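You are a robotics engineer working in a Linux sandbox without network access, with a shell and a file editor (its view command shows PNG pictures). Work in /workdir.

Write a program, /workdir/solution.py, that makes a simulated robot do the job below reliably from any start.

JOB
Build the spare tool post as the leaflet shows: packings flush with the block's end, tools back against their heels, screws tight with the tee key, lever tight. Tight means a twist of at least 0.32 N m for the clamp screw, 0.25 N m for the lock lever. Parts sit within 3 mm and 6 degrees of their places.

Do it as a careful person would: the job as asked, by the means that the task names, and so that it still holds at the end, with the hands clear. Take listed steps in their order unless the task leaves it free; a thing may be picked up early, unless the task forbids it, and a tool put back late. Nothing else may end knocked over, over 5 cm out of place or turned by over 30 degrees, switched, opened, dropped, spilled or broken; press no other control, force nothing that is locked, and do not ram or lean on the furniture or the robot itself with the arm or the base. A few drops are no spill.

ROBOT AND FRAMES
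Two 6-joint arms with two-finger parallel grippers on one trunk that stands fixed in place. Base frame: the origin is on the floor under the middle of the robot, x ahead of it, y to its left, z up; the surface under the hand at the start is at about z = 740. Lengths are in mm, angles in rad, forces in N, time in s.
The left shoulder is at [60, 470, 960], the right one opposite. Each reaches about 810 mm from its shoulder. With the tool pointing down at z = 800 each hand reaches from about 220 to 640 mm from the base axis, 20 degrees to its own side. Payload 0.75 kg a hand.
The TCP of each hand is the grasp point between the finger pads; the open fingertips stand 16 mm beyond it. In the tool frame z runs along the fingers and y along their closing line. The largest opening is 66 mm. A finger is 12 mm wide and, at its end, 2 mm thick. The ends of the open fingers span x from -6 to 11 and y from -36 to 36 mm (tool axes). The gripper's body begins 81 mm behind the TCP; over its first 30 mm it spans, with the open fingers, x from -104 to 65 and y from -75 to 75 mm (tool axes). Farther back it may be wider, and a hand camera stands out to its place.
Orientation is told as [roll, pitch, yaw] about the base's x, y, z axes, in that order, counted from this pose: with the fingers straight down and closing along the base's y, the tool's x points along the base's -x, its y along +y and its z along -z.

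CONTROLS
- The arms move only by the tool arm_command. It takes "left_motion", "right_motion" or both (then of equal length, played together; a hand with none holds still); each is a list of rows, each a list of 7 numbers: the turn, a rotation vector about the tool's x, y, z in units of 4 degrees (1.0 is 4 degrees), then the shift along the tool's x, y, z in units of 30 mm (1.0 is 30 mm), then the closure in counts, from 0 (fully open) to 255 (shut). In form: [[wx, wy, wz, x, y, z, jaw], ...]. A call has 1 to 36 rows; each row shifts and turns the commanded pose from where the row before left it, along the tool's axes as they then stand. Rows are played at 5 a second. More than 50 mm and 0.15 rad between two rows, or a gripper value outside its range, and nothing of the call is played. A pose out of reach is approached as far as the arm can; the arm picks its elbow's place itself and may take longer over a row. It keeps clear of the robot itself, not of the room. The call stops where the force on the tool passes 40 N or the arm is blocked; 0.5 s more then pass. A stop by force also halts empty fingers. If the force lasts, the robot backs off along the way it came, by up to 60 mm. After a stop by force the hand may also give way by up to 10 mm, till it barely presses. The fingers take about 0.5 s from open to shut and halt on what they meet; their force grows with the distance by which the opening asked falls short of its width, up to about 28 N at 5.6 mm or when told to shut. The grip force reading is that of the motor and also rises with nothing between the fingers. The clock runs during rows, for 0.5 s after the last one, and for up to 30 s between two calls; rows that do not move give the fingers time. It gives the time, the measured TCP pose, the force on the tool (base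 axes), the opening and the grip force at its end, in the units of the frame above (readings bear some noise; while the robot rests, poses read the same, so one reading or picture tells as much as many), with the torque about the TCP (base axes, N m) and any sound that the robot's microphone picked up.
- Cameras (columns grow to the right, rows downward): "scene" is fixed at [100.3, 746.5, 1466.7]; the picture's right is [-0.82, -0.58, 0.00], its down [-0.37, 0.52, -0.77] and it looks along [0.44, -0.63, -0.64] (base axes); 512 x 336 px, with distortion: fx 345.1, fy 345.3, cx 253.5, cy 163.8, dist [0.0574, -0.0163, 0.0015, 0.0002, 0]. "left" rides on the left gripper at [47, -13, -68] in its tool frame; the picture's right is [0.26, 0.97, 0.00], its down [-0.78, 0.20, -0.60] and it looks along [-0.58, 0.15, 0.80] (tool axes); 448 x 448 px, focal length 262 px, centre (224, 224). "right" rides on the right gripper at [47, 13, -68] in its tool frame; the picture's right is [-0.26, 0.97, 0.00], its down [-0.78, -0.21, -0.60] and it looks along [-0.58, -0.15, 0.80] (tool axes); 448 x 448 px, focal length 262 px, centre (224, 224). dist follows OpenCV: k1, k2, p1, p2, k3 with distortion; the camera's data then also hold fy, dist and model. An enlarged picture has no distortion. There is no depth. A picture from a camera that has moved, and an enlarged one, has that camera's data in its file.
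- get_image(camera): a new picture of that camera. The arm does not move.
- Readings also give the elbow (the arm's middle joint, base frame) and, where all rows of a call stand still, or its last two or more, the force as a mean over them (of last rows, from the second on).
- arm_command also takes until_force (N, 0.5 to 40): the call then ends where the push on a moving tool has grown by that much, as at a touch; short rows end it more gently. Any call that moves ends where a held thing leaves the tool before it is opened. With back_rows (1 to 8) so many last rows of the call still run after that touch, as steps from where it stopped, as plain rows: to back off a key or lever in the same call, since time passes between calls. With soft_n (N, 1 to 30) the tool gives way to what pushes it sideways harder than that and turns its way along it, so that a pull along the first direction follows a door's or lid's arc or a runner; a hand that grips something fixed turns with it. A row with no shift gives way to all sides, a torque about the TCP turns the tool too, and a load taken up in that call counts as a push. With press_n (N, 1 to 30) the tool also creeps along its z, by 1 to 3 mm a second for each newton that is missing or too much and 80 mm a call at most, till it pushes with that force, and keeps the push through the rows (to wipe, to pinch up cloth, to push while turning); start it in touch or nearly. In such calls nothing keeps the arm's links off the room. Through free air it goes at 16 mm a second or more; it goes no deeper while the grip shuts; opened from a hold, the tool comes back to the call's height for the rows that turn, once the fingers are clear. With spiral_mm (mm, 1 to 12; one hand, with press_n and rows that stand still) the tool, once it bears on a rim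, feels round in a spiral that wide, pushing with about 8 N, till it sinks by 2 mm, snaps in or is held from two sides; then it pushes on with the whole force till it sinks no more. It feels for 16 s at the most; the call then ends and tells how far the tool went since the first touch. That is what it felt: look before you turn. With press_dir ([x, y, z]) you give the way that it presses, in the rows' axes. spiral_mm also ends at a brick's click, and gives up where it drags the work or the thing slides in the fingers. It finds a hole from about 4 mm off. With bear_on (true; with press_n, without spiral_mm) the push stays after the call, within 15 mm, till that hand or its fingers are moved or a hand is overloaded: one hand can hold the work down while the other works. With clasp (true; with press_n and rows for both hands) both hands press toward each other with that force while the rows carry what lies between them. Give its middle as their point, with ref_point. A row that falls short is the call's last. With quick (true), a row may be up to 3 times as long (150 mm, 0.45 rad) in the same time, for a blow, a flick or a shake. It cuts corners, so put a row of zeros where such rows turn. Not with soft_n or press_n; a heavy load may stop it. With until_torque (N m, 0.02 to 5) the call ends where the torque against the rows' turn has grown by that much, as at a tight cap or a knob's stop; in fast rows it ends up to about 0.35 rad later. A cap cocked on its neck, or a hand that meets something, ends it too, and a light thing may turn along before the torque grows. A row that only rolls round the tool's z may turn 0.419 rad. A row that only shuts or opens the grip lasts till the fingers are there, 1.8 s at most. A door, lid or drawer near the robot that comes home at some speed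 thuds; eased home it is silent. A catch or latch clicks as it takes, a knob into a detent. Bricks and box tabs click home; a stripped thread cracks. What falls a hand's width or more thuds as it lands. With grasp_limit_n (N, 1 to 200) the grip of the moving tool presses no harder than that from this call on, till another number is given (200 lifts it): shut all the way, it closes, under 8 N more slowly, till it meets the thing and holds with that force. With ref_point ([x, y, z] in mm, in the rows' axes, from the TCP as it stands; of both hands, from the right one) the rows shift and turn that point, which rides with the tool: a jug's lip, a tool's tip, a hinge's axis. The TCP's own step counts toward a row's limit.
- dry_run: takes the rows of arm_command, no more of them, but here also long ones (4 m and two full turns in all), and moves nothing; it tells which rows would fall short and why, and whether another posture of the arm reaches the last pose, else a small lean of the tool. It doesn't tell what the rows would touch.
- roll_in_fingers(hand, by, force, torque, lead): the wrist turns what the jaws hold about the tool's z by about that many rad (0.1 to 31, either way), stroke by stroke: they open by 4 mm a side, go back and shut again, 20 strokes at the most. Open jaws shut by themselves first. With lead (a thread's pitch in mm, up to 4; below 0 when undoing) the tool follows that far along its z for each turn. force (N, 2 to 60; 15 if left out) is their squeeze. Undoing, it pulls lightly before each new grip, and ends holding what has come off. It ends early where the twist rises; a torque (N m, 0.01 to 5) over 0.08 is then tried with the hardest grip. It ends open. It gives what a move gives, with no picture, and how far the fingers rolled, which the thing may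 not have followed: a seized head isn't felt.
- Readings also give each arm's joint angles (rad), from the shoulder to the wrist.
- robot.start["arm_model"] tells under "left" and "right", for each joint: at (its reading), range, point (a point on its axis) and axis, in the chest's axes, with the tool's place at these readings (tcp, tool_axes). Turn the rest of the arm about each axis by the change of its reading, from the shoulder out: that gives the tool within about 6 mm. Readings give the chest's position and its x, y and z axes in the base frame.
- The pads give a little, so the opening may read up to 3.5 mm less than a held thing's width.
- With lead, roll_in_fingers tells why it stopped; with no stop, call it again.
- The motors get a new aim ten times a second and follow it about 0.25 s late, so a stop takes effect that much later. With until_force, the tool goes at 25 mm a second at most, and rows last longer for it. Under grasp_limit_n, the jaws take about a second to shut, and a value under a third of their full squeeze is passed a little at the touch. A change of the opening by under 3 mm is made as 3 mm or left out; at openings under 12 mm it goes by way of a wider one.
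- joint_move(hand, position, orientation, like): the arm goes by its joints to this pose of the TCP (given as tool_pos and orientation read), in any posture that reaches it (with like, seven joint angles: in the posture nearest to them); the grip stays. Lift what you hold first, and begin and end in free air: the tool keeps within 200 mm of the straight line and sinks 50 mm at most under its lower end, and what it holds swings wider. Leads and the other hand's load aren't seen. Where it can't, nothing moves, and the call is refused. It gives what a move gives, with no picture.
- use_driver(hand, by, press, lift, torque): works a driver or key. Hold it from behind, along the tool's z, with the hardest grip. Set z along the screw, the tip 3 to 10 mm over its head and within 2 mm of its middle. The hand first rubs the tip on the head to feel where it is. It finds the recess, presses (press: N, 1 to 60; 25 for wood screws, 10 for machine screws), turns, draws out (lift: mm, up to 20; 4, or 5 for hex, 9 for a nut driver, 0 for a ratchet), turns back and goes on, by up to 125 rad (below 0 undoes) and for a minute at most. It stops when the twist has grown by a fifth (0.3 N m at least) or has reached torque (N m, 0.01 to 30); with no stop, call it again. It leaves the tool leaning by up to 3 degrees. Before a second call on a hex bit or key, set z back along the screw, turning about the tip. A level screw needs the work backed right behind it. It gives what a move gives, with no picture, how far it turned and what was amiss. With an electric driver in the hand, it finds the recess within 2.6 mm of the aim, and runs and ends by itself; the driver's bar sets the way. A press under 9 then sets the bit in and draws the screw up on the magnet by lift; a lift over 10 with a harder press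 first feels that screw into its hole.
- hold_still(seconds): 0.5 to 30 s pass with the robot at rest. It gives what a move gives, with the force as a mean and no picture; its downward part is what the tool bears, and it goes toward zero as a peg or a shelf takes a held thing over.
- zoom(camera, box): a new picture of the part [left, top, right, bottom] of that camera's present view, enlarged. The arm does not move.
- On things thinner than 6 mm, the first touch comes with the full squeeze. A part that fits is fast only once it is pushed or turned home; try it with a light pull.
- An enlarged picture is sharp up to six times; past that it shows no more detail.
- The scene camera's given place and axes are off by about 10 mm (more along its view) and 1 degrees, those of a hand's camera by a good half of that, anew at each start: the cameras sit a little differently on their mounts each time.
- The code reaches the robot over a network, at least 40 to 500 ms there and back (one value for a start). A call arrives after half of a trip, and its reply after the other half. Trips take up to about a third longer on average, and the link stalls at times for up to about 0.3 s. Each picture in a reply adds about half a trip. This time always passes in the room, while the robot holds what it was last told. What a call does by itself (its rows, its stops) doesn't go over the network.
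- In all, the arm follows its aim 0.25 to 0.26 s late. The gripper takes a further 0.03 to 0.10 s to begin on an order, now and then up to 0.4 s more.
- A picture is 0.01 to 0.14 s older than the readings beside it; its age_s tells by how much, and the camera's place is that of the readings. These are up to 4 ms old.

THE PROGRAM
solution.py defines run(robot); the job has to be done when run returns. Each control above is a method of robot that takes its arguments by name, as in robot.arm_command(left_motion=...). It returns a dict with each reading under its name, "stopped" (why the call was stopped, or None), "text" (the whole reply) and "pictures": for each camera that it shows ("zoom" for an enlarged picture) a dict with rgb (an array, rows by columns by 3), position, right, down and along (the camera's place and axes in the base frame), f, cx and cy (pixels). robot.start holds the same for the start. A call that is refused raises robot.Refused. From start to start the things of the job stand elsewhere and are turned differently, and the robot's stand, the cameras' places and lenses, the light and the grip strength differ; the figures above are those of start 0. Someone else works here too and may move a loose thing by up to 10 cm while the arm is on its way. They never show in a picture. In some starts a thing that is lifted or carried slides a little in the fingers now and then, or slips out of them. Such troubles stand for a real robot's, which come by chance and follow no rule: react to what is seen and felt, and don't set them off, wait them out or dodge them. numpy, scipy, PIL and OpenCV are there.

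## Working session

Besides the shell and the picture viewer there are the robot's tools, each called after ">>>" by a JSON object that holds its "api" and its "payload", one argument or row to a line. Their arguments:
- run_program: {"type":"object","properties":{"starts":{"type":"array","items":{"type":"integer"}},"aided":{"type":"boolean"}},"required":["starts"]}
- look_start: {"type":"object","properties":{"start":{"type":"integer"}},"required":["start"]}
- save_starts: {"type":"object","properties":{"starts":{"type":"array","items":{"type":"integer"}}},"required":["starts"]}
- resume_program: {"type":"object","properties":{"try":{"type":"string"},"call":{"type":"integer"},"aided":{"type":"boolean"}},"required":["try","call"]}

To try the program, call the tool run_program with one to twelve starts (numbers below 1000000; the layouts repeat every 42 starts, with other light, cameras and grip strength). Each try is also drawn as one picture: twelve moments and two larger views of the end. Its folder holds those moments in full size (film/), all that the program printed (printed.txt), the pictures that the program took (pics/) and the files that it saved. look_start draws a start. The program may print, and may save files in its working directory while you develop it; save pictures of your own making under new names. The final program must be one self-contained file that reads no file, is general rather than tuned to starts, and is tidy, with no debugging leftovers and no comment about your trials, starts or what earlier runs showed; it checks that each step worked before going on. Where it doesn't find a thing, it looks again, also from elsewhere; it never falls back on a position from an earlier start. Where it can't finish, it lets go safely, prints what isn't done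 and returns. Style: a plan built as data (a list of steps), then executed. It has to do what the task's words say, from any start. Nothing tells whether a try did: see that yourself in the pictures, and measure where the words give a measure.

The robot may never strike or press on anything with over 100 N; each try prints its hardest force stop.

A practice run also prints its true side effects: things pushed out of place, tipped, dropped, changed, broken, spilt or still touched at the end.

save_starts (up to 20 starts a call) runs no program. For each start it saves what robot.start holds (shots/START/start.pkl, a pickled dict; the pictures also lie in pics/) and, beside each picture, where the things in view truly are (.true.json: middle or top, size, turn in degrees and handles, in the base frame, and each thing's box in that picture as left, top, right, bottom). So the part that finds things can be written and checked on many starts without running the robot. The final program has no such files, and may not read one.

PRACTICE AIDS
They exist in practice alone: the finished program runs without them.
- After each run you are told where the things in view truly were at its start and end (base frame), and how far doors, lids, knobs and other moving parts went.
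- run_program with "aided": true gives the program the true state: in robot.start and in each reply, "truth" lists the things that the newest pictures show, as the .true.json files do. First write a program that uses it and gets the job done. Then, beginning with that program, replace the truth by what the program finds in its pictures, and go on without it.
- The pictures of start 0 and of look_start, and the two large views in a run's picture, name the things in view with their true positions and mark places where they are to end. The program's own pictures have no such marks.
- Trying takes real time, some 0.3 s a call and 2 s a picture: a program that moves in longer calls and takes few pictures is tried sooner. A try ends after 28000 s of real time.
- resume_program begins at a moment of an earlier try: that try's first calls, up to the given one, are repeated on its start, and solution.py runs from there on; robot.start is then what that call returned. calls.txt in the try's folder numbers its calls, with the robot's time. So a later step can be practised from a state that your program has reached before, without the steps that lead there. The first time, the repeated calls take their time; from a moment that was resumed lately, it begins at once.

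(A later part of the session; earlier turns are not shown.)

```bash
cd /workdir && cat src/8_handle.py
```

```text
# ---------------------------------------------------------------- taking, gauging and putting

def close_on(cell, arm, thing, T, g, skew=0.0):
    """Shuts the fingers on a thing that is at T, with its grasp g."""
    G, width = (column[g] for column in grasps(thing.kind)[:2])
    opening = opening_for(width, skew)
    cell.travel(arm, skewed(T @ G, skew) @ at(z=-LOOK), max(WIDE, opening))
    view = cell.aimed(cell.view(arm, apply(T, thing.shape.corners), 1.4), thing)
    start = view.slid(thing.shape, T, 4 * view.scale(T[:3, 3]), level=True)
    fit = refine(thing.shape, start, belief((0.7, 0.7, 3), (2, 2, 1)), [view], pivot=apply(start, thing.shape.middle))
    if fit.score < 0.3:
        raise Trouble(f'the {thing.kind} is not where it was')
    thing.pose, tool = fit.pose, skewed(fit.pose @ G, skew)
    arm.grip(opening)
    for back in (7, 0):
        arm.glide(tool @ at(z=-back), step=8)
        arm.settle(tool @ at(z=-back), sideways=1.2, height=1.0)
    arm.grip(0, grasp_limit_n=200)
    if skew:
        arm.grip(0)
    arm.held, arm.grasp, arm.width, thing.in_hand = thing, g, width, inv(G)
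    arm.check_hold()


def take(cell, stance, a, g):
    """Lifts a thing out of its stance, and off the stud if it is on it."""
    arm, thing = cell.arms[a], stance.thing
    close_on(cell, arm, thing, stance.choice(a, g), g, stance.skew)
    threaded = cell.slide.pose[2, 3] + STUD_TOP - apply(thing.pose, thing.shape.corners)[:, 2].min()
    arm.way_out = at(z=max(45, cell.on_stud(thing) * (threaded + 10))) @ arm.pose
    arm.glide(arm.way_out, step=8, free=False)
    arm.check_hold()
    return arm


def let_go(arm, back=LOOK):
    if arm.held is not arm.twin.held:
        arm.held.pose = arm.pose @ arm.held.in_hand
    arm.held = None
    T = arm.pose
    arm.queue(arm.aim(arm.q, 0))
    arm.grip(opening_for(arm.width))
    arm.glide(T @ at(z=-back), step=8, free=False)


def find_in_hand(arm, views):
    """Measures how the held thing sits between the fingers, where it may have turned or slid."""
    thing, best = arm.held, None
    arm.check_hold()
    for turn, slide in ((0, 0), (0, 5), (0.2, 0), (-0.2, 0), (0, 10), (0.4, 0), (-0.4, 0)):
        start = at(z=-slide) @ arm.pose @ about(TIP, ry(turn)) @ thing.in_hand
        prior = belief((2, 6, 2), (3, 1.5, 3), arm.pose)
        fit = refine(thing.shape, start, prior, views, (10, 7, 5, 3, 2, 1.3, 1), apply(arm.pose, TIP))
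        best = fit if best is None or fit.score > best.score + 0.03 else best
        if best.score > 0.6:
            break
    if best.score < 0.25:
        raise Trouble(f'the {thing.kind} is not seen in the fingers')
    thing.pose, thing.in_hand = best.pose, inv(arm.pose) @ best.pose


def set_down(cell, arm, T):
    thing = arm.held
    cell.travel(arm, at(z=30) @ T @ inv(thing.in_hand))
    find_in_hand(arm, [cell.aimed(cell.view(arm, apply(arm.pose @ thing.in_hand, thing.shape.corners), 1.5), thing)])
    for height in (6, -1):
        arm.glide(at(z=height) @ T @ inv(thing.in_hand), step=6, free=height > 0)
    let_go(arm)
    thing.pose = T


def move_aside(cell, thing):
    """Sets a loose thing down on a free part of the table."""
    start, a, g, end = plan_transfer(cell, thing, [Stance(cell, thing, T) for T in resting_poses(cell, thing)])
    set_down(cell, take(cell, start, a, g), end.choice(a, g))


def covering(cell, thing):
    """A loose part that lies on this thing, or None."""
    for other in cell.standing(thing):
        if other.kind in PINCHES and not other.mounted and other.middle[2] > thing.middle[2] + 2:
            if room(thing.shape, thing.pose, apply(other.pose, other.shape.skin[0]), floor=False) < 2.5:
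                return other


def is_there(cell, thing):
    """Looks closely at a loose thing, on the table or on the post, and corrects its pose."""
    if thing.middle[2] < cell.slide.pose[2, 3] or length((thing.middle - cell.slide.pose[:3, 3])[:2]) > 80:
        return cell.inspect(thing)
    fallen = [pose(thing.pose, apply(cell.slide.pose, z * Z)) for z in range(0, 97, 6) if cell.on_stud(thing)]
    with contextlib.suppress(Missing):
        examine(cell, thing, cell.slide, fallen)
        return True
    return False


def locate(cell, kind):
    """A loose thing of this kind, freshly looked at."""
    for shift, swing in (((0, 0), 0.0), ((40, -50), 0.5), ((-20, 50), -0.5), (None, None)):
        loose = [t for t in cell.all(kind) if not t.mounted]
        thing = min(loose, key=lambda t: length(t.middle - cell.slide.middle) / 100 - t.middle[2], default=None)
        if thing and is_there(cell, thing):
            return thing
        if shift:
            cell.survey(shift, swing)
    raise Trouble(f'no {kind} is found')


def fetch(cell, thing, goals):
    """Gets a thing into a hand so that it can go to one of its goals; returns the arm and the pose to go to."""
    if (other := covering(cell, thing)) and cell.inspect(other):
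        move_aside(cell, other)
        thing = locate(cell, thing.kind)
    for _ in range(4):
        start, a, g, end = plan_transfer(cell, thing, stances := goals(thing))
        arm = take(cell, start, a, g)
        if end in stances:
            return arm, end.choice(a, g)
        set_down(cell, arm, end.choice(a, g))
        if not cell.inspect(thing):
            break
    raise Trouble(f'the {thing.kind} could not be taken the right way round')


def meetings(cell, thing, giver, hold, width, costs):
    """Ways to pass a thing that the giver holds with this grasp, the best first: its pose and the taker's grasp."""
    (G, _, _), points = grasps(thing.kind), cell.obstacles()
    skin = apply(hold, gripper_shape(round(width + SPARE)).skin[0])
    wanted = [g for g in np.flatnonzero(costs < np.inf) if all(
        room(gripper_shape(WIDE), G[g] @ at(z=-back), skin, floor=False) > 7 for back in (0, 20, LOOK))]
    places = np.array([at(x, y, z) @ turn for x in (410, 480) for y in range(-210, 211, 70) for z in (830, 910)
                       for turn in turns(24)])
    ease = strain(giver, [places @ hold, places @ hold @ at(z=-LOOK)])
    ease += 2 * (length(places[:, :2, 3] - cell.slide.middle[:2]) < 130) + places[:, 2, 3] / 200
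    places, ease = places[ease < np.inf], ease[ease < np.inf]
    totals = {g: ease + costs[g] + strain(giver.twin, [places @ G[g], places @ G[g] @ at(z=-LOOK)]) for g in wanted}
    for g in sorted(totals, key=lambda g: totals[g].min()):
        for T in places[totals[g].argsort()[:min(30, (totals[g] < np.inf).sum())]]:
            if min(room(thing.shape, T, points), *[room(gripper_shape(WIDE), T @ H, points) for H in (hold, G[g])]) > 20:
                yield T @ hold, g
                break


def hand_over(cell, giver, costs, then=None):
    """Passes the held thing to the other hand, with the cheapest grasp from which it can then be passed back."""
    taker, thing = giver.twin, giver.held
    G, widths, _ = grasps(thing.kind)
    for T, g in meetings(cell, thing, giver, inv(thing.in_hand), giver.width, costs):
        if then is None or any(meetings(cell, thing, taker, G[g], widths[g], then)):
            cell.travel(giver, T)
            close_on(cell, taker, thing, giver.pose @ thing.in_hand, g)
            let_go(giver, 70)
            taker.check_hold()
            return taker
    raise Trouble(f'the hands cannot pass the {thing.kind}')


def regrip(cell, arm, costs):
    """Passes the held thing from hand to hand until the best arm has it, by costs for each arm and grasp."""
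    a = costs.min(1).argmin()
    if costs[cell.arms.index(arm), arm.grasp] < np.inf:
        return arm
    if arm is cell.arms[a]:
        arm = hand_over(cell, arm, np.zeros(costs.shape[1]), costs[a])
    return hand_over(cell, arm, costs[a])


def watch(cell, arm, points):
    """Brings the other hand's camera to where it sees these points, across this hand's line of sight."""
    other, centre, options = arm.twin, points.mean(0), []
    sight = unit((centre - (arm.pose @ arm.lens)[:3, 3])[:2])
    blockers = [(gripper_shape(round(arm.opening)), arm.pose)] + [(t.shape, t.pose) for t in cell.things if t.mounted]
    poses = [other.looking(centre, distance, other.azimuth(centre) + swing * DEG, tilt * DEG, pixel=(0, -0.36))
             for distance, swing, tilt in itertools.product((230, 290), range(-75, 76, 15), (25, 40, 55))]
    for k, T in enumerate([other.pose] + poses):
        camera = T @ other.lens
        eye, (x, y, z) = camera[:3, 3], apply(inv(camera), centre)
        if other.leeway(T) > 0.03 and abs(x) < 0.3 * z and -0.55 * z < y < -0.2 * z and z < 300:
            hidden = np.any([shape.hides(apply(inv(U), eye), apply(inv(U), points)) for shape, U in blockers], 0).mean()
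            ray = unit(centre - eye)
            cost = 3 * hidden + 1.5 * (unit(ray[:2]) @ sight) ** 2 + 2 * (ray[2] + 0.5) ** 2 + z / 500 - 0.3 * (k == 0)
            options.append((cost, k, T))
    for _, k, T in sorted(options):
        if k == 0 and other.jaw == 0:
            return
        if cell.apart(other, other.joints(T)) > 35 and room(gripper_shape(66), T, cell.obstacles()) > 20:
            cell.open_jaw(other, OPEN)
            way = cell.free_way(other, other.joints(T))
            if way and min(cell.apart(other, q) for q in way) > 15:
                return other.arrive(way)
    raise Trouble('the other hand finds no place to watch from')


def anchor(cell, views, base):
    """Corrects each view's camera so that the base is seen where it is known to be."""
    for view in views:
        prior = belief(0.3, 1.5)
        fit = refine(base.shape, base.pose, prior, [cell.aimed(view, base)], (8, 5, 3, 2, 1.3, 1), view.target)
        if fit.score > 0.3 and fit.points > 15:
            view.camera = base.pose @ inv(fit.pose) @ view.camera


def remeasure(cell, views, thing, guesses=()):
    """Fits a mounted thing anew, from its last pose and from the guesses; tells whether it was seen clearly."""
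    views = [cell.aimed(view, thing) for view in views]
    fits = [refine(thing.shape, T, belief((0.7, 0.7, 3), (2, 2, 1.5)), views, (10, 7, 5, 3, 2, 1.3, 1),
                   apply(T, thing.shape.middle)) for T in (thing.pose, *guesses)]
    fit = max(fits, key=lambda f: f.score)
    if fit.score > 0.4:
        cell.move(thing, fit.pose)
    return fit.score > 0.4


def gauge(cell, arm, thing, base, guesses=()):
    """Measures a thing against its base with both cameras, and returns their views."""
    held = thing is arm.held
    skin = thing.shape.skin[0]
    points = apply(arm.pose @ thing.in_hand if held else thing.pose, skin[length(skin) < 70])
    watch(cell, arm, points[::len(points) // 24])
    points = np.concatenate([points, apply(cell.slide.pose, 36 * circle(8)), *[apply(T, thing.shape.corners) for T in guesses]])
    views = [cell.view(a, points, 1.1) for a in cell.arms]
    for view in views:
        view.target = points.mean(0)
    anchor(cell, views, cell.slide)
    if base is not cell.slide and remeasure(cell, views, base):
        anchor(cell, views, base)
    if held:
        find_in_hand(arm, [cell.aimed(view, thing) for view in views])
    elif not remeasure(cell, views, thing, guesses):
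        raise Missing(f'the {thing.kind} is not seen in its place')
    return views


def examine(cell, thing, base, guesses=()):
    """Brings both cameras to a thing on the post and measures it.  If it is gone, it no longer counts as fitted."""
    arm = cell.nearest_arm(thing.middle + 5 * (thing.middle - cell.slide.pose[:3, 3]) * Y)
    for swing in (0, 0.5, -0.5):
        if cell.look_from_above(arm, thing.middle, 200, swing, 30):
            with contextlib.suppress(Missing):
                return gauge(cell, arm, thing, base, guesses)
    cell.unfit(thing)
    raise Missing(f'the {thing.kind} is not on the post')


def bring(arm, T, tip=(0, 0, 0), **tolerances):
    """Moves the held thing to a pose through free air, taking most care of its point tip."""
    goal = T @ inv(arm.held.in_hand)
    if arm.leeway(goal) < -0.08:
        raise Trouble(f'the {arm.held.kind} sits too askew in the fingers')
    if length(gap(goal, arm.pose) * [50, 50, 50, 1, 1, 1]) > 5:
        arm.glide(goal, step=8)
    arm.settle(goal, apply(arm.held.in_hand, tip), **tolerances)


def shift(cell, thing, motion, riders=()):
    """Takes hold of a thing on the post and moves it a little, with whatever rides on it."""
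    stance = Stance(cell, thing, thing.pose, [motion], turns(1), riders=riders)
    a, g = stance.best(np.where(stance.widths < 10 * len(riders), np.inf, 0))
    arm = cell.arms[a]
    close_on(cell, arm, thing, thing.pose, g)
    arm.glide(motion @ arm.pose, step=2, free=False)
    let_go(arm)
    return arm


def feel_in(arm, T):
    """Presses the held thing toward a pose, in growing circles; tells whether it has sunk there."""
    for offsets in ([0 * X], 2.5 * circle(8), 4 * circle(10), 5.5 * circle(12)):
        arm.glide(*[at(*offset) @ T @ inv(arm.held.in_hand) for offset in offsets], step=3, free=False)
        say('   entry', gap(T, arm.pose @ arm.held.in_hand)[3:], FT(arm)[0])
        if (arm.pose @ arm.held.in_hand)[2, 3] < T[2, 3] + 5:
            return True
    return False


def line_up(cell, arm, base, aim, slack):
    """Brings the held thing to the pose aim(), by what the cameras show."""
    for _ in range(4):
        gauge(cell, arm, arm.held, base)
        off = gap(aim(), arm.held.pose)
        bring(arm, aim(), height=0.8)
        say('   lined', arm.held.kind, off[:3] / DEG, off[3:], 'left', gap(aim(), arm.pose @ arm.held.in_hand)[3:])
        if (abs(off) < np.multiply(slack, [DEG] * 3 + [1] * 3)).all():
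            return


def thread_on(cell, thing, base, seat, hovers):
    """Lowers a part over the stud onto its seat, lining it up at each of the hovering heights."""
    arm, seat = fetch(cell, thing, lambda t: [Stance(cell, t, seat, [at(z=h) for h in (hovers[-1] / 2, *hovers)])])
    thing, seat[:2, 3] = arm.held, base.pose[:2, 3]
    cell.travel(arm, at(z=hovers[0] + 6) @ seat @ inv(thing.in_hand))
    for hover, below in zip(hovers, [*hovers[1:], 0]):
        for _ in range(3):
            line_up(cell, arm, cell.slide, lambda: at(z=hover) @ seat, (3, 3, 3, 3, 3, 20))
            if feel_in(arm, at(z=hover - 12) @ seat):
                break
        else:
            raise Trouble(f'the {thing.kind} does not go on')
        arm.glide(at(z=below + 2 * (below > 0)) @ seat @ inv(thing.in_hand), step=6, free=False)
    gauge(cell, arm, thing, cell.slide)
    say('   seated', G(thing.pose, seat), FT(arm)[0])
    if thing.pose[2, 3] > seat[2, 3] + 4:
        wiggle = [at(z=-4) @ seat @ rz(turn * DEG) @ inv(thing.in_hand) for turn in (0, 5, -5, 10, -10, 0)]
        arm.glide(*wiggle, step=3, turn=0.04, free=False)
    let_go(arm)
    gauge(cell, arm, thing, cell.slide, [seat])
    say('   released', G(thing.pose, seat), tr(thing.kind, thing.middle))
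    return thing


def easiest(cell, thing, ways, opening, margin=2.0):
    """Of several ways, each a list of tool poses, the one that an arm takes most easily; and that arm."""
    points = cell.obstacles(thing)
    costs = [(float(strain(arm, way)), a, k) for a, arm in enumerate(cell.arms) for k, way in enumerate(ways)]
    for cost, a, k in sorted(costs):
        if cost < np.inf and all(room(gripper_shape(opening), T, points) > margin for T in ways[k]):
            return cell.arms[a], k
    raise Unreachable(f'no hand can get at the {thing.kind}')


def place_in_slot(cell, kind, slot):
    """Where a packing belongs, or a tool against the heel of its packing: x is toward the tool's tip, y outward."""
    place = cell.block.pose @ PACKING_PLACES[slot]
    if kind == 'packing':
        return place
    return place @ at(apply(inv(place), cell.fitted['packing', slot].pose[:3, 3])[0]) @ ON_PACKING


def slide_in(cell, kind, slot, entry, end, lift):
    """Brings a packing or a tool into its slot from the side.  It enters, and ends, so far ahead of its place."""
    def seat(x, y, z):
        return place_in_slot(cell, kind, slot) @ at(x, y, z)

    outward = [at(y=y * (1, -1)[slot]) for y in (13, 26)]
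    arm, _ = fetch(cell, locate(cell, kind), lambda t: [Stance(cell, t, seat(entry, 0, lift), outward)])
    thing = arm.held
    cell.travel(arm, seat(entry, 28, lift + 3) @ inv(thing.in_hand))
    for _ in range(3):
        line_up(cell, arm, cell.block, lambda: seat(entry, 17, lift), (3, 1.2, 2, 3, 20, 2))
        arm.glide(seat(entry, 1, lift) @ inv(thing.in_hand), step=3, free=False)
        views = gauge(cell, arm, thing, cell.block)
        if kind == 'tool' and not remeasure(cell, views, cell.fitted['packing', slot]):
            break
        say('   inside', G(thing.pose, seat(entry, 1, lift)))
        if length(gap(seat(entry, 1, lift), thing.pose)[3:]) < 4:
            bring(arm, seat(end, 0.2, lift / 2), tries=3, free=False)
            arm.glide(seat(end, 0.2, -0.7) @ inv(thing.in_hand), step=2, free=False)
            thing.mounted, cell.fitted[kind, slot] = True, thing
            return let_go(arm)
        arm.glide(at(y=(1, -1)[slot] * 12) @ arm.pose, step=3, free=False)
    raise Trouble(f'the {kind} does not go into its slot')


def push_flush(cell, packing, short):
    """Pushes a packing on with one fingertip until the other one meets the block's end."""
    ways = [[cell.block.pose @ at(-26 - back, -15, 12.4) @ tool_axes(0, tilt * DEG) @ at(2.1, 0, -16)
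             for back in (short + 12, short + 4, 3)] for tilt in range(35, 70, 5)]
    arm, k = easiest(cell, packing, ways, 14)
    cell.travel(arm, ways[k][0], 14)
    before = cell.block.pose
    gauge(cell, arm, packing, cell.block)
    _, near, end = cell.block.pose @ inv(before) @ ways[k]
    arm.glide(near, step=5)
    arm.settle(near, height=0.6)
    arm.glide(at(4) @ end, step=2.5, free=False)
    arm.glide(at(-20, 0, 15) @ end, free=False)
    return arm


def push_to_heel(cell, tool, short):
    """Takes a tool by the last of its shank and slides it back toward its packing's heel."""
    holds = [at(32, 0, 8) @ tool_axes(np.pi, tilt * DEG) @ at(2.1, 0, -16) for tilt in range(35, 70, 5)]
    arm, k = easiest(cell, tool, [[tool.pose @ at(x) @ H for x in (12, 0, -short)] for H in holds], 18, 1.0)
    cell.travel(arm, tool.pose @ at(12) @ holds[k], 20)
    gauge(cell, arm, tool, cell.block)
    arm.glide(tool.pose @ holds[k], step=4)
    arm.settle(tool.pose @ holds[k])
    arm.grip(0, grasp_limit_n=18)
    short = apply(inv(place_in_slot(cell, 'tool', 1)), tool.pose[:3, 3])[0]
    arm.glide(at(*-short * tool.pose[:3, 0]) @ arm.pose, step=2, free=False)
    arm.grip(20)
    arm.glide(at(-20, 0, 15) @ arm.pose, free=False)
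    return arm


def misplacement(cell, kind, slot):
    """How far a part lies ahead of its place in a slot, how far outward and how it is turned; and the worst of these."""
    turn, ahead, outward = gap(inv(place_in_slot(cell, kind, slot)) @ cell.fitted[kind, slot].pose, np.eye(4))[2:5]
    ahead = max(ahead, 0) if kind == 'tool' else ahead
    say('   off', kind, slot, np.array([ahead, outward, turn / DEG]), parts())
    return ahead, outward, turn, max(abs(ahead), 0.75 * abs(outward), abs(turn) / (2.3 * DEG))


def set_right(cell, slot, slack):
    """Measures the packing and the tool in a slot, and moves them until they are in their places."""
    things = [cell.fitted[kind, slot] for kind in ('tool', 'packing') if (kind, slot) in cell.fitted]
    views = examine(cell, things[0], cell.block)
    for _ in range(5):
        if len(things) > 1 and not remeasure(cell, views, things[1]):
            examine(cell, things[1], cell.block)
        thing = next((t for t in things if misplacement(cell, t.kind, slot)[3] > slack), None)
        if thing is None:
            return
        (ahead, outward, turn, worst), place = misplacement(cell, thing.kind, slot), place_in_slot(cell, thing.kind, slot)
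        try:
            if slot == 1 and ahead > slack and thing is things[0]:
                arm = (push_to_heel if thing.kind == 'tool' else push_flush)(cell, thing, ahead)
            else:
                arm = shift(cell, thing, place @ inv(place @ at(ahead, outward) @ rz(turn)), things[:things.index(thing)])
        except Unreachable:
            if worst < 2.9:
                return
            raise
        place = place_in_slot(cell, things[0].kind, slot)
        views = gauge(cell, arm, things[0], cell.block, [place @ at(x * np.sign(ahead)) for x in np.arange(0, abs(ahead), 3)])
        slack += 0.3
    raise Trouble('the parts in the slot do not come to their places')
```

```bash
cd /workdir && cat src/5_arm.py src/6_cell.py
```

```text
# ---------------------------------------------------------------- the arms

SIDES = {'left': -1, 'right': 1}
RANGES = np.array([[-3.0, 3.0], [-1.7, 1.15], [0.64, 2.9], [-2.9, 2.9], [0.2, 2.1], [-2.95, 2.95]])
STOPS = np.array([[-3.03, 3.03], [-1.8, 1.2], [0.61, 3.08], [-3.03, 3.03], [0.1, 2.18], [-3.03, 3.03]])
READING_OFFSETS = np.array([0, -1.4, 0.9, 0, -0.2, 0]) / 1000
DROOP = np.array([0, 54, 16, 40, 40, 0]) / 1e6
YIELD = np.array([0, 6, 2, 16, 16, 16]) / 1e6
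FRICTION = np.array([2, 10.5, 6.5, 3, 4, 2.5]) / 1000
TRUNK_FRONT, TRUNK_TOP = 182, 843
UPPER_ARM, CROOK = np.hypot(60, 300), np.arctan2(60, 300)


def shoulder(side):
    return np.array([60, -470 * SIDES[side], 960.0])


def links(side, q):
    s = SIDES[side]
    steps = [at(*shoulder(side)) @ rz(s * q[0]), ry(q[1]), at(60, 0, 300) @ ry(q[2]),
             at(z=300) @ rz(s * q[3]), ry(q[4]), rz(s * q[5]) @ at(z=200)]
    return np.array(list(itertools.accumulate(steps, np.matmul)))


def forward(side, q):
    return links(side, q)[-1]


def jacobian(side, q, point=(0, 0, 0)):
    """How the tool turns, and a point of the tool frame moves, with each joint."""
    L = links(side, q)
    axes = np.where(np.array([1, 0, 0, 1, 0, 1])[:, None], SIDES[side] * L[:, :3, 2], L[:, :3, 1])
    return np.concatenate([axes.T, np.cross(axes, apply(L[-1], point) - L[:, :3, 3]).T])


def elbow_angle(side, T):
    """The elbow's angle at one tool pose or many; a pose that is too far gives a straight elbow."""
    reach = length(T[..., :3, 3] - 200 * T[..., :3, 2] - shoulder(side))
    return CROOK + np.arccos(np.clip((reach ** 2 - UPPER_ARM ** 2 - 300 ** 2) / (600 * UPPER_ARM), -1, 1))


def inverse(side, T):
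    """The joint angles of one tool pose or many."""
    s, wrist = SIDES[side], (T[..., :3, 3] - 200 * T[..., :3, 2] - shoulder(side)).T
    bend = elbow_angle(side, T) - CROOK
    lift = np.arctan2(np.hypot(*wrist[:2]), wrist[2]) - np.arctan2(300 * np.sin(bend), UPPER_ARM + 300 * np.cos(bend))
    forearm = Rotation.from_euler('ZY', np.transpose([heading(wrist), lift + bend]))
    x, y, z = (forearm.inv().as_matrix() @ T[..., :3, :3]).T
    return np.transpose([s * heading(wrist), lift - CROOK, bend + CROOK, s * heading(z),
                         np.arccos(np.clip(z[2], -1, 1)), s * np.arctan2(y[2], -x[2])])


def trunk_gap(T):
    """The gap between the gripper, at one pose or many, and the robot's trunk."""
    poses, skin = T.reshape(-1, 4, 4), gripper_shape(OPEN).skin[0][::12]
    gaps, near = np.full(len(poses), 100.0), poses[:, 0, 3] - 200 * poses[:, 0, 2].clip(0) < TRUNK_FRONT + 170
    x, z = (poses[near, k, :3] @ skin.T + poses[near, k, 3:] for k in (0, 2))
    gaps[near] = np.maximum(x - TRUNK_FRONT, z - TRUNK_TOP).min(1)
    return gaps.reshape(T.shape[:-2])


def leverage(side, q):
    """The lever of the hand's weight about each joint."""
    return jacobian(side, q, (0, 0, -100))[5]


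def camera_pose(picture):
    axes = np.stack([picture['right'], picture['down'], picture['along']], 1)
    return pose(Rotation.from_matrix(axes).as_matrix(), picture['position'])


class Arm:
    """One arm.  It leads each joint's command by that joint's droop and friction."""

    def __init__(self, robot, side):
        self.robot, self.side, self.twin = robot, side, None
        self.errors = np.zeros(14)
        self.lead, self.band = np.zeros(6), np.zeros(6)
        self.jaw, self.held, self.grasp, self.width = 0.0, None, None, 0.0
        self.command, self.rows, self.goal, self.directions = None, [], None, None
        self.jolted, self.way_out = False, None
        self.read(robot.start)
        self.lens = inv(forward(side, self.q)) @ camera_pose(robot.start['pictures'][side])

    def read(self, reply):
        side, self.reply = self.side, reply
        told = pose(Rotation.from_euler('xyz', reply[side + '_orientation']).as_matrix() @ ry(np.pi)[:3, :3],
                    reply[side + '_tool_pos'])
        q = np.delete(reply[side + '_joint angles'], 2) + READING_OFFSETS
        J, trust = jacobian(side, q), belief(0.06, 0.12)
        self.q = q + np.linalg.solve(J.T @ trust @ J + np.eye(6) / 0.0007 ** 2, J.T @ trust @ gap(told, forward(side, q)))
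        self.opening = reply[side + '_opening']

    def true_pose(self, q, errors=None):
        """Where the fingers truly are at these readings: joint offsets, sag, and the fingers' seat."""
        e = self.errors if errors is None else errors
        sag = np.array([0, e[6], e[7], 0, 0, 0]) * leverage(self.side, q) / 500
        return forward(self.side, q + e[:6] + sag) @ twist(e[8:])

    @property
    def pose(self):
        return self.true_pose(self.q)

    def joints(self, T):
        """The readings at which the fingers truly are at T."""
        q = inverse(self.side, T @ inv(twist(self.errors[8:]))) - self.errors[:6]
        return q - np.array([0, *self.errors[6:8], 0, 0, 0]) * leverage(self.side, q) / 500

    def leeway(self, T):
        """How far the joints are from the ends of their ranges, and from the trunk, at one tool pose or many."""
        q = inverse(self.side, T) - self.errors[:6]
        return np.minimum(np.minimum(q - RANGES[:, 0], RANGES[:, 1] - q).min(-1), trunk_gap(T) / 400)

    def azimuth(self, point):
        return heading(np.subtract(point[:2], shoulder(self.side)[:2]))

    def balls(self, q):
        """Balls that cover the forearm and the hand: their centres and radii."""
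        L = links(self.side, q)
        forearm = np.c_[np.linspace(L[2, :3, 3], L[3, :3, 3], 6), np.full(6, 50)]
        return np.concatenate([forearm, np.c_[apply(L[-1], HAND_BALLS[:, :3]), HAND_BALLS[:, 3]]])

    def aim(self, q, directions):
        """The commanded pose that holds the joints at q while they turn in these directions."""
        droop = DROOP * leverage(self.side, q)
        if self.held:
            centre = apply(self.held.in_hand, self.held.shape.middle)
            droop += YIELD * WEIGHTS.get(self.held.kind, 0.5) * jacobian(self.side, q, centre)[5]
        friction = FRICTION + 0.42 * abs(droop) + self.band
        return forward(self.side, np.clip(q + droop + self.lead + directions * friction, *STOPS.T))

    def queue(self, *poses):
        """Adds the rows that lead to these commanded poses."""
        for T in poses:
            for piece in between(self.command, T, 48, 0.145):
                d = gap(inv(self.command) @ piece, np.eye(4))
                self.rows.append([*d[:3] / (4 * DEG), *d[3:] / 30, self.jaw])
                self.command = piece

    def trace(self, path):
        """Adds the rows that run through these joint readings."""
        path = np.array([self.goal if self.rows else self.q, *path])
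        if abs(np.diff(path, axis=0)).max() > 1.0:
            raise Trouble(f'the {self.side} wrist would have to swing round')
        directions = np.clip(np.diff(path, axis=0) / 0.0004, -1, 1)
        self.queue(*[self.aim(q, d) for q, d in zip(path, [directions[0], *directions])])
        self.goal, self.directions = path[-1], directions[-1]

    def send(self, **options):
        """Plays the rows."""
        rows, self.rows = self.rows, []
        for k in range(0, len(rows), 36):
            self.read(self.robot.arm_command(**{self.side + '_motion': rows[k:k + 36]}, **options))
            self.twin.read(self.reply)
            if why := self.reply['stopped'] or 'out of reach' in self.reply['text'] and 'a pose is out of reach':
                self.command, self.jolted = forward(self.side, self.q), True
                with contextlib.suppress(self.robot.Refused):
                    self.wake(self.pose)
                raise (Slip if 'left the tool' in why else Stop)(f'the {self.side} arm was stopped: {why}')

    def follow(self, path, free=True):
        """Runs through joint readings and rests in the middle of the friction's band, where nothing creeps."""
        for _ in range(3):
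            self.trace(path)
            self.queue(self.command, self.command, self.aim(self.goal, 0))
            try:
                self.send()
                break
            except Slip:
                self.check_hold()
                path = path[length(path - self.q).argmin():]
        if free and abs(self.goal - self.q).max() > 0.06:
            raise Trouble(f'the {self.side} arm does not get where it is sent')
        if free:
            short = np.clip(self.goal - self.q, -0.012, 0.012)
            self.lead = np.clip(self.lead + 0.25 * short * abs(self.directions), -0.02, 0.02)
            self.band = np.clip(self.band + 0.06 * short * self.directions, -0.003, 0.004)

    def arrive(self, path):
        """Follows a path through free air to a pose that the hand can come back to."""
        self.way_out = None
        self.follow(path)
        self.way_out = self.pose

    def line(self, *poses, step=15.0, turn=0.1):
        """Joint readings on straight lines through true poses, from where the rows end."""
        first = self.true_pose(self.goal) if self.rows else self.pose
        return [self.joints(T) for A, B in zip([first, *poses], poses) for T in between(A, B, step, turn)]

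    def glide(self, *poses, step=15.0, turn=0.1, free=True):
        self.follow(self.line(*poses, step=step, turn=turn), free)

    def check_hold(self):
        if self.held and not -4.5 < self.opening - self.width < 4:
            lost, self.held = self.held, None
            raise Slip(f'the {lost.kind} is not in the fingers')

    def roll(self, angle):
        """Adds rows that turn only the last joint."""
        n = int(abs(angle) / 0.36) + 1
        self.rows += [[0, 0, angle / n / (4 * DEG), 0, 0, 0, self.jaw] for _ in range(n + 1)]
        self.rows[-1][2], self.command = 0, self.command @ rz(angle)

    def settle(self, T, point=TIP, sideways=0.6, height=1.0, tries=5, free=True):
        """Small corrections, with as few of the large joints as will do, until a tool point is in place."""
        learned = self.lead, self.band
        for _ in range(tries):
            error = gap(T @ at(*point), self.pose @ at(*point))
            if length(error[3:5]) < sideways and abs(error[5]) < height and length(error[:3]) < 0.8 * DEG:
                break
            J, trust = jacobian(self.side, self.q, point), belief(0.4, (sideways / 2, sideways / 2, height / 2))
            choices = []
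            for moving in itertools.product((0, 1), repeat=3):
                K = J * [*moving, 1, 1, 1]
                step = np.linalg.solve(K.T @ trust @ K + np.eye(6) / 0.02 ** 2, K.T @ trust @ error)
                left = error - K @ step
                choices.append((left @ trust @ left + 3 * sum(moving), step))
            self.follow([self.q + min(choices, key=lambda c: c[0])[1]], free)
        if length(gap(T @ at(*point), self.pose @ at(*point))[3:]) > 3.5:
            self.lead, self.band = learned

    def set_jaw(self, opening):
        """Takes effect with the next move."""
        self.jaw = float(np.clip(255 * (1 - opening / OPEN), 0, 255))

    def grip(self, opening, **options):
        self.set_jaw(opening)
        self.queue(self.command, self.command)
        self.send(**options)

    def wake(self, T):
        """Sets the commanded pose anew, by a move of the joints."""
        q = self.joints(T)
        command = self.aim(q, 0)
        angles = Rotation.from_matrix((command @ ry(np.pi))[:3, :3]).as_euler('xyz')
        self.read(self.robot.joint_move(hand=self.side, position=command[:3, 3], orientation=angles,
                                        like=np.insert(q, 2, 0)))
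        self.command, self.jolted = command, False

    def looking(self, point, distance, azimuth, tilt, roll=0.0, pixel=(0, -0.3)):
        """The tool pose that shows a point in the part of the picture that the fingers leave free."""
        camera = tool_axes(azimuth, tilt, roll) @ self.lens
        return pose(camera, point - distance * unit(camera[:3, :3] @ [*pixel, 1])) @ inv(self.lens)

    def view(self, points=None, margin=1.25):
        """A new picture, enlarged round the points if there are any."""
        box = None
        if points is not None:
            P = apply(inv(self.pose @ self.lens), points)
            u = np.clip(224 + 262.3 * P[:, :2] / np.maximum(P[:, 2:], 10), 0, 448)
            size = int(np.clip(margin * np.ptp(u, axis=0).max() + 8, 76, 448))
            corner = np.clip((u.min(0) + u.max(0) - size) / 2, 0, 448 - size).astype(int).tolist()
            box = corner + [c + size for c in corner] if size < 400 else None
        reply = self.robot.zoom(camera=self.side, box=box) if box else self.robot.get_image(camera=self.side)
        picture = reply['pictures']['zoom' if box else self.side]
        view = View(picture, self.pose @ self.lens, [(finger_shape(round(self.opening)), self.pose)])
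        view.arm, view.q = self, self.q.copy()
        return view


# ---------------------------------------------------------------- the work cell

SURVEY_SPOTS = [(-160, 420), (0, 430), (150, 380), (130, 170), (-10, 220), (-160, 220), (-150, 30)]


@dataclass(eq=False)
class Thing:
    kind: str
    pose: np.ndarray
    mounted: bool = False
    in_hand: np.ndarray = field(default_factory=lambda: np.eye(4))

    @property
    def shape(self):
        return SHAPES[self.kind]

    @property
    def middle(self):
        return apply(self.pose, self.shape.middle)


class Cell:
    """The two arms, and what is known of the things round them."""

    def __init__(self, robot):
        self.robot = robot
        self.arms = left, right = [Arm(robot, side) for side in SIDES]
        left.twin, right.twin = right, left
        self.slide, self.table, self.key_yaw, self.things, self.sightings = None, None, None, [], []
        self.fitted, self.sockets = {}, {}

    @property
    def block(self):
        return self.all('block')[0]

    def move(self, thing, T):
        """Notes a thing's new pose.  What is fitted into the block goes with the block."""
        if thing.kind == 'block':
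            for part in self.fitted.values():
                if part.kind != 'lever':
                    part.pose = T @ inv(thing.pose) @ part.pose
        thing.pose = T

    def unfit(self, thing):
        thing.mounted, self.fitted = False, {place: t for place, t in self.fitted.items() if t is not thing}

    def on_stud(self, thing):
        return length((thing.pose - self.slide.pose)[:2, 3]) < 10

    def standing(self, *but):
        """All the things that are in no hand."""
        return [t for t in self.things if t not in but and all(t is not arm.held for arm in self.arms)]

    def obstacles(self, *but):
        return np.concatenate([apply(t.pose, t.shape.skin[0]) for t in self.standing(*but)] + [np.zeros((1, 3))])

    def view(self, arm, points=None, margin=1.25):
        view, other = arm.view(points, margin), arm.twin
        view.hands = view.blockers + [(gripper_shape(round(other.opening)), other.pose)]
        return self.aimed(view, None)

    def aimed(self, view, thing):
        """The view, with whatever is mounted or held as blockers of the sight on this thing."""
        view.blockers = view.hands + [(t.shape, t.pose) for t in self.standing(thing) if t.mounted]
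        view.blockers += [(a.held.shape, a.pose @ a.held.in_hand) for a in self.arms if a.held not in (None, thing)]
        return view

    # ---- moving about

    def home(self, arm):
        return pose(tool_axes(0.15 * SIDES[arm.side]), shoulder(arm.side) + [300, 50 * SIDES[arm.side], 60])

    def apart(self, arm, q):
        """The gap between the hands and forearms, with this arm at the joint angles q."""
        mine, theirs = arm.balls(q), arm.twin.balls(arm.twin.q)
        return (length(mine[:, None, :3] - theirs[:, :3]) - mine[:, 3:] - theirs[:, 3]).min()

    def free_way(self, arm, goal):
        """Joint readings from here to the goal, over whatever stands in between; None if there are none."""
        points, opening, other = self.obstacles(), max(arm.opening, OPEN * (1 - arm.jaw / 255)), arm.twin
        if other.held:
            points = np.concatenate([points, apply(other.pose, gripper_shape(round(other.opening)).skin[0]),
                                     apply(other.pose @ other.held.in_hand, other.held.shape.skin[0])])

        def gap_at(q):
            T = arm.true_pose(q)
            load = room(arm.held.shape, T @ arm.held.in_hand, points) if arm.held else np.inf
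            return min(load, trunk_gap(T), room(gripper_shape(round(opening)), T, points))

        first, last = (gap_at(q) - 2 for q in (arm.q, goal))
        for wanted, rise in itertools.product((22, 12, 6), (0, 40, 80, 130, 190, 260)):
            floor = min(forward(arm.side, q)[2, 3] for q in (arm.q, goal))
            tops = [q - np.eye(6)[1] * max(0, floor + rise - forward(arm.side, q)[2, 3]) / abs(leverage(arm.side, q)[1])
                    for q in (arm.q, goal)]
            way = joint_line(arm.side, arm.q, *tops, goal)
            if all(gap_at(q) > min(wanted, first + 2 * k, last + 2 * (len(way) - 1 - k)) for k, q in enumerate(way)):
                return way

    def open_jaw(self, arm, opening):
        """Sets an empty hand's opening for its next move, after drawing back to where there is room for it."""
        points = self.obstacles()
        back = next((b for b in range(0, 80, 20) if room(gripper_shape(round(opening)), arm.pose @ at(z=-b), points) > 8), 80)
        if back:
            arm.glide(arm.pose @ at(z=-back), step=10)
        arm.set_jaw(opening)

    def travel(self, arm, T, opening=OPEN):
        """Goes to a pose through free air; the other arm makes room if it has to."""
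        if not arm.held:
            self.open_jaw(arm, opening)
        if arm.jolted:
            arm.wake(arm.pose)
        for back in (0, 30, 60):
            if way := self.free_way(arm, arm.joints(T @ at(z=-back))):
                way += [arm.joints(T @ at(z=-b)) for b in range(back - 15, -1, -15)]
                self.make_room(arm, way)
                return arm.arrive(way)
        raise Trouble(f'the {arm.side} arm has no free way')

    def make_room(self, arm, way):
        other = arm.twin
        away = other.held or length(gap(other.pose, self.home(other))[3:]) < 30
        if not away and min(self.apart(arm, q) for q in way) < 20:
            self.travel(other, self.home(other))

    # ---- calibration

    def find_fingers(self, arm):
        """Measures where the camera sits from the fingers in its pictures."""
        arm.wake(pose(tool_axes(0.2 * SIDES[arm.side], 0.9), shoulder(arm.side) + [370, 110 * SIDES[arm.side], 140]))
        for _ in range(3):
            view = arm.view()
            view.camera, view.blockers, outline = arm.lens, [], finger_outline(arm.opening)
            starts = [view.slid(outline, at(*arm.lens[:3, 2] * depth), 40) for depth in range(-12, 13, 4)]
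            fit = max((refine(outline, T, belief(0.5, 5), [view], pivot=arm.lens[:3, 3]) for T in starts),
                      key=lambda f: f.score)
            if fit.score > 0.45:
                arm.lens = inv(fit.pose) @ arm.lens
                return
            arm.glide(arm.pose @ ry(-0.25))
        raise Trouble(f'the {arm.side} camera does not show its fingers')

    def find_slide(self, arm):
        """Looks for the green plate of the slide and returns the picture's best fit."""
        for x, y in ((480, 0), (480, 130), (480, -130), (600, 0), (380, 0)):
            T = arm.looking(np.array([x, y, TABLE]), 370, arm.azimuth((x, y)) / 2, 0.15)
            if arm.leeway(T) < 0:
                continue
            self.travel(arm, T)
            view, shape, fits = arm.view(), SHAPES['slide'], []
            for dx, dy in itertools.product((-70, 70), (-80, 20, 120)):
                start = view.slid(shape, at(x + dx, y + dy, TABLE + SLIDE_HEIGHT), 60, level=True)
                start = view.slid(shape, start, 16, level=True)
                fits.append(refine(shape, start, belief(4, 20), [view]))
            fit = max(fits, key=lambda f: f.score * min(f.points, 100))
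            if fit.score > 0.55 and fit.points > 60:
                return view, fit
        raise Trouble('the slide is not found')

    def note_slide(self, view, fit):
        """Adds a sighting of the slide, and solves for its place and the errors of both arms."""
        spread = np.linalg.inv(fit.information + belief(20, 100)) + np.linalg.inv(belief(0.05, 0.25))
        weight = np.linalg.cholesky(np.linalg.inv(spread)).T
        self.sightings.append((view.arm, view.q, view.arm.lens @ inv(view.camera) @ fit.pose, weight))
        spreads = np.array([1.5 * DEG] * 6 + [0.3 * DEG] * 2 + [0.25 * DEG] * 3 + [1.0] * 3)

        def residuals(x):
            errors = dict(zip(self.arms, x[4:].reshape(2, -1) * spreads))
            slide = at(x[0], x[1], TABLE + SLIDE_HEIGHT + x[2]) @ rz(x[3] * DEG)
            seen = [w @ gap(arm.true_pose(q, errors[arm]) @ T, slide) for arm, q, T, w in self.sightings]
            return np.concatenate(seen + [[x[2] / 0.3, x[3] / 10], x[4:]])

        x = np.concatenate([fit.pose[:2, 3], [0, 0]] + [arm.errors / spreads for arm in self.arms])
        x = least_squares(residuals, x, loss='soft_l1', f_scale=2.0, max_nfev=12).x
        for arm, errors in zip(self.arms, x[4:].reshape(2, -1) * spreads):
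            arm.errors = errors
        if self.slide is None:
            self.slide = Thing('slide', np.eye(4), mounted=True)
            self.things.append(self.slide)
        self.slide.pose = at(x[0], x[1], TABLE + SLIDE_HEIGHT + x[2]) @ rz(x[3] * DEG)

    def calibrate(self, arm):
        self.note_slide(*self.find_slide(arm))
        shape, centre = self.slide.shape, apply(self.slide.pose, (0, -20, 15))
        for swing, tilt, roll, distance in ((0, 10, 0, 270), (-35, 15, 0, 260), (0, 0, -50, 270), (0, 0, 50, 270),
                                            (40, 15, 0, 260), (25, 35, 0, 230), (0, 45, 0, 300), (-25, 35, 0, 230),
                                            (0, 20, 0, 210)):
            poses = [arm.looking(centre, distance, arm.azimuth(centre) + swing * DEG, (tilt + more) * DEG, roll * DEG)
                     for more in (0, 10, 20)]
            poses = [T for T in poses if arm.leeway(T) > 0.05 and T[2, 3] > TABLE + 150]
            if poses:
                self.travel(arm, poses[0])
                view = self.aimed(self.view(arm, apply(self.slide.pose, shape.corners), 1.1), self.slide)
                start = view.slid(shape, self.slide.pose, 40)
                fit = refine(shape, start, belief(2, 8), [view])
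                if fit.score > 0.5:
                    self.note_slide(view, fit)
        if sum(sighting[0] is arm for sighting in self.sightings) < 4:
            raise Trouble(f'the {arm.side} arm could not be calibrated')
        self.travel(arm, self.home(arm))

    # ---- finding things

    def look_from_above(self, arm, spot, distance, swing=0.0, least_tilt=0):
        """Brings the camera over a spot, as steeply as the arm and the things round it allow."""
        for farther, tilt in itertools.product((0, 50, 100), range(least_tilt, 70, 10)):
            T = arm.looking(spot, distance + farther, arm.azimuth(spot) + swing, tilt * DEG, pixel=(0, -0.42))
            if arm.leeway(T) > 0.05 and room(gripper_shape(66), T, self.obstacles()) > 20:
                self.travel(arm, T)
                return True
        return False

    def survey(self, shift=(0, 0), swing=0.0):
        """Pictures the whole table and finds all the loose things anew."""
        stud, views = self.slide.pose[:3, 3], []
        for arm in self.arms:
            for x, y in np.add(SURVEY_SPOTS, shift):
                if self.look_from_above(arm, stud + [x, -y * SIDES[arm.side], -SLIDE_HEIGHT], 310, swing):
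                    views.append(self.view(arm))
            self.travel(arm, self.home(arm))
        chart = Chart(views, stud[:2] + [-260, -620], stud[:2] + [450, 620])
        self.table = chart.places[cv2.erode(chart.table, np.ones((31, 31)), borderValue=0) > 0][::40]
        self.things = [t for t in self.things if t.mounted or t not in self.standing()]
        for kind in LIES:
            for _ in range(COUNTS.get(kind, 1) - len(self.all(kind))):
                if (T := chart.pick_out(kind)) is not None:
                    self.things.append(Thing(kind, T))

    def nearest_arm(self, point):
        """The arm that is nearest to a point, of those with an empty hand."""
        return min(self.arms, key=lambda arm: length(point - shoulder(arm.side)) + 1000 * bool(arm.held))

    def all(self, kind):
        return [t for t in self.things if t.kind == kind]

    def inspect(self, thing):
        """Looks closely from two sides; tells whether the thing is still there, and corrects its pose."""
        centre, reach = thing.middle, thing.shape.radius + 14
        arm, views = self.nearest_arm(centre), []
        for swing in (-0.6, 0.6, 0):
            if len(views) < 2 and self.look_from_above(arm, centre, 150 + 1.3 * reach, swing, 15 * (thing.kind == 'packing')):
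                views.append(self.view(arm, centre + reach * circle(8), 1.0))
        if not views:
            return True
        chart = Chart(views, centre[:2] - reach - 10, centre[:2] + reach + 10)
        for t in self.all(thing.kind):
            if t is not thing:
                chart.strike(t.shape, t.pose)
        T = chart.confirm(thing.kind, thing.pose)
        thing.pose = thing.pose if T is None else T
        return T is not None


def room(shape, T, points, floor=True):
    """The gap that a shape at T leaves to the table and to the points."""
    corners = apply(T, shape.corners)
    near = ((points > corners.min(0) - 25) & (points < corners.max(0) + 25)).all(1)
    return shape.distance(apply(inv(T), points[near])).min(initial=min(25, corners[:, 2].min() - TABLE) if floor else 25)


def joint_line(side, *corners):
    """Joint angles on straight lines between the corners, in steps that make a row."""
    way = []
    for a, b in zip(corners, corners[1:]):
        speed = jacobian(side, (a + b) / 2) @ (b - a)
        n = int(np.ceil(max(length(speed[3:]) / 28, length(speed[:3]) / 0.11, abs(b - a).max() / 0.13)))
        way += [a + (b - a) * k / n for k in range(1, n + 1)]
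    return way or [corners[-1]]
```

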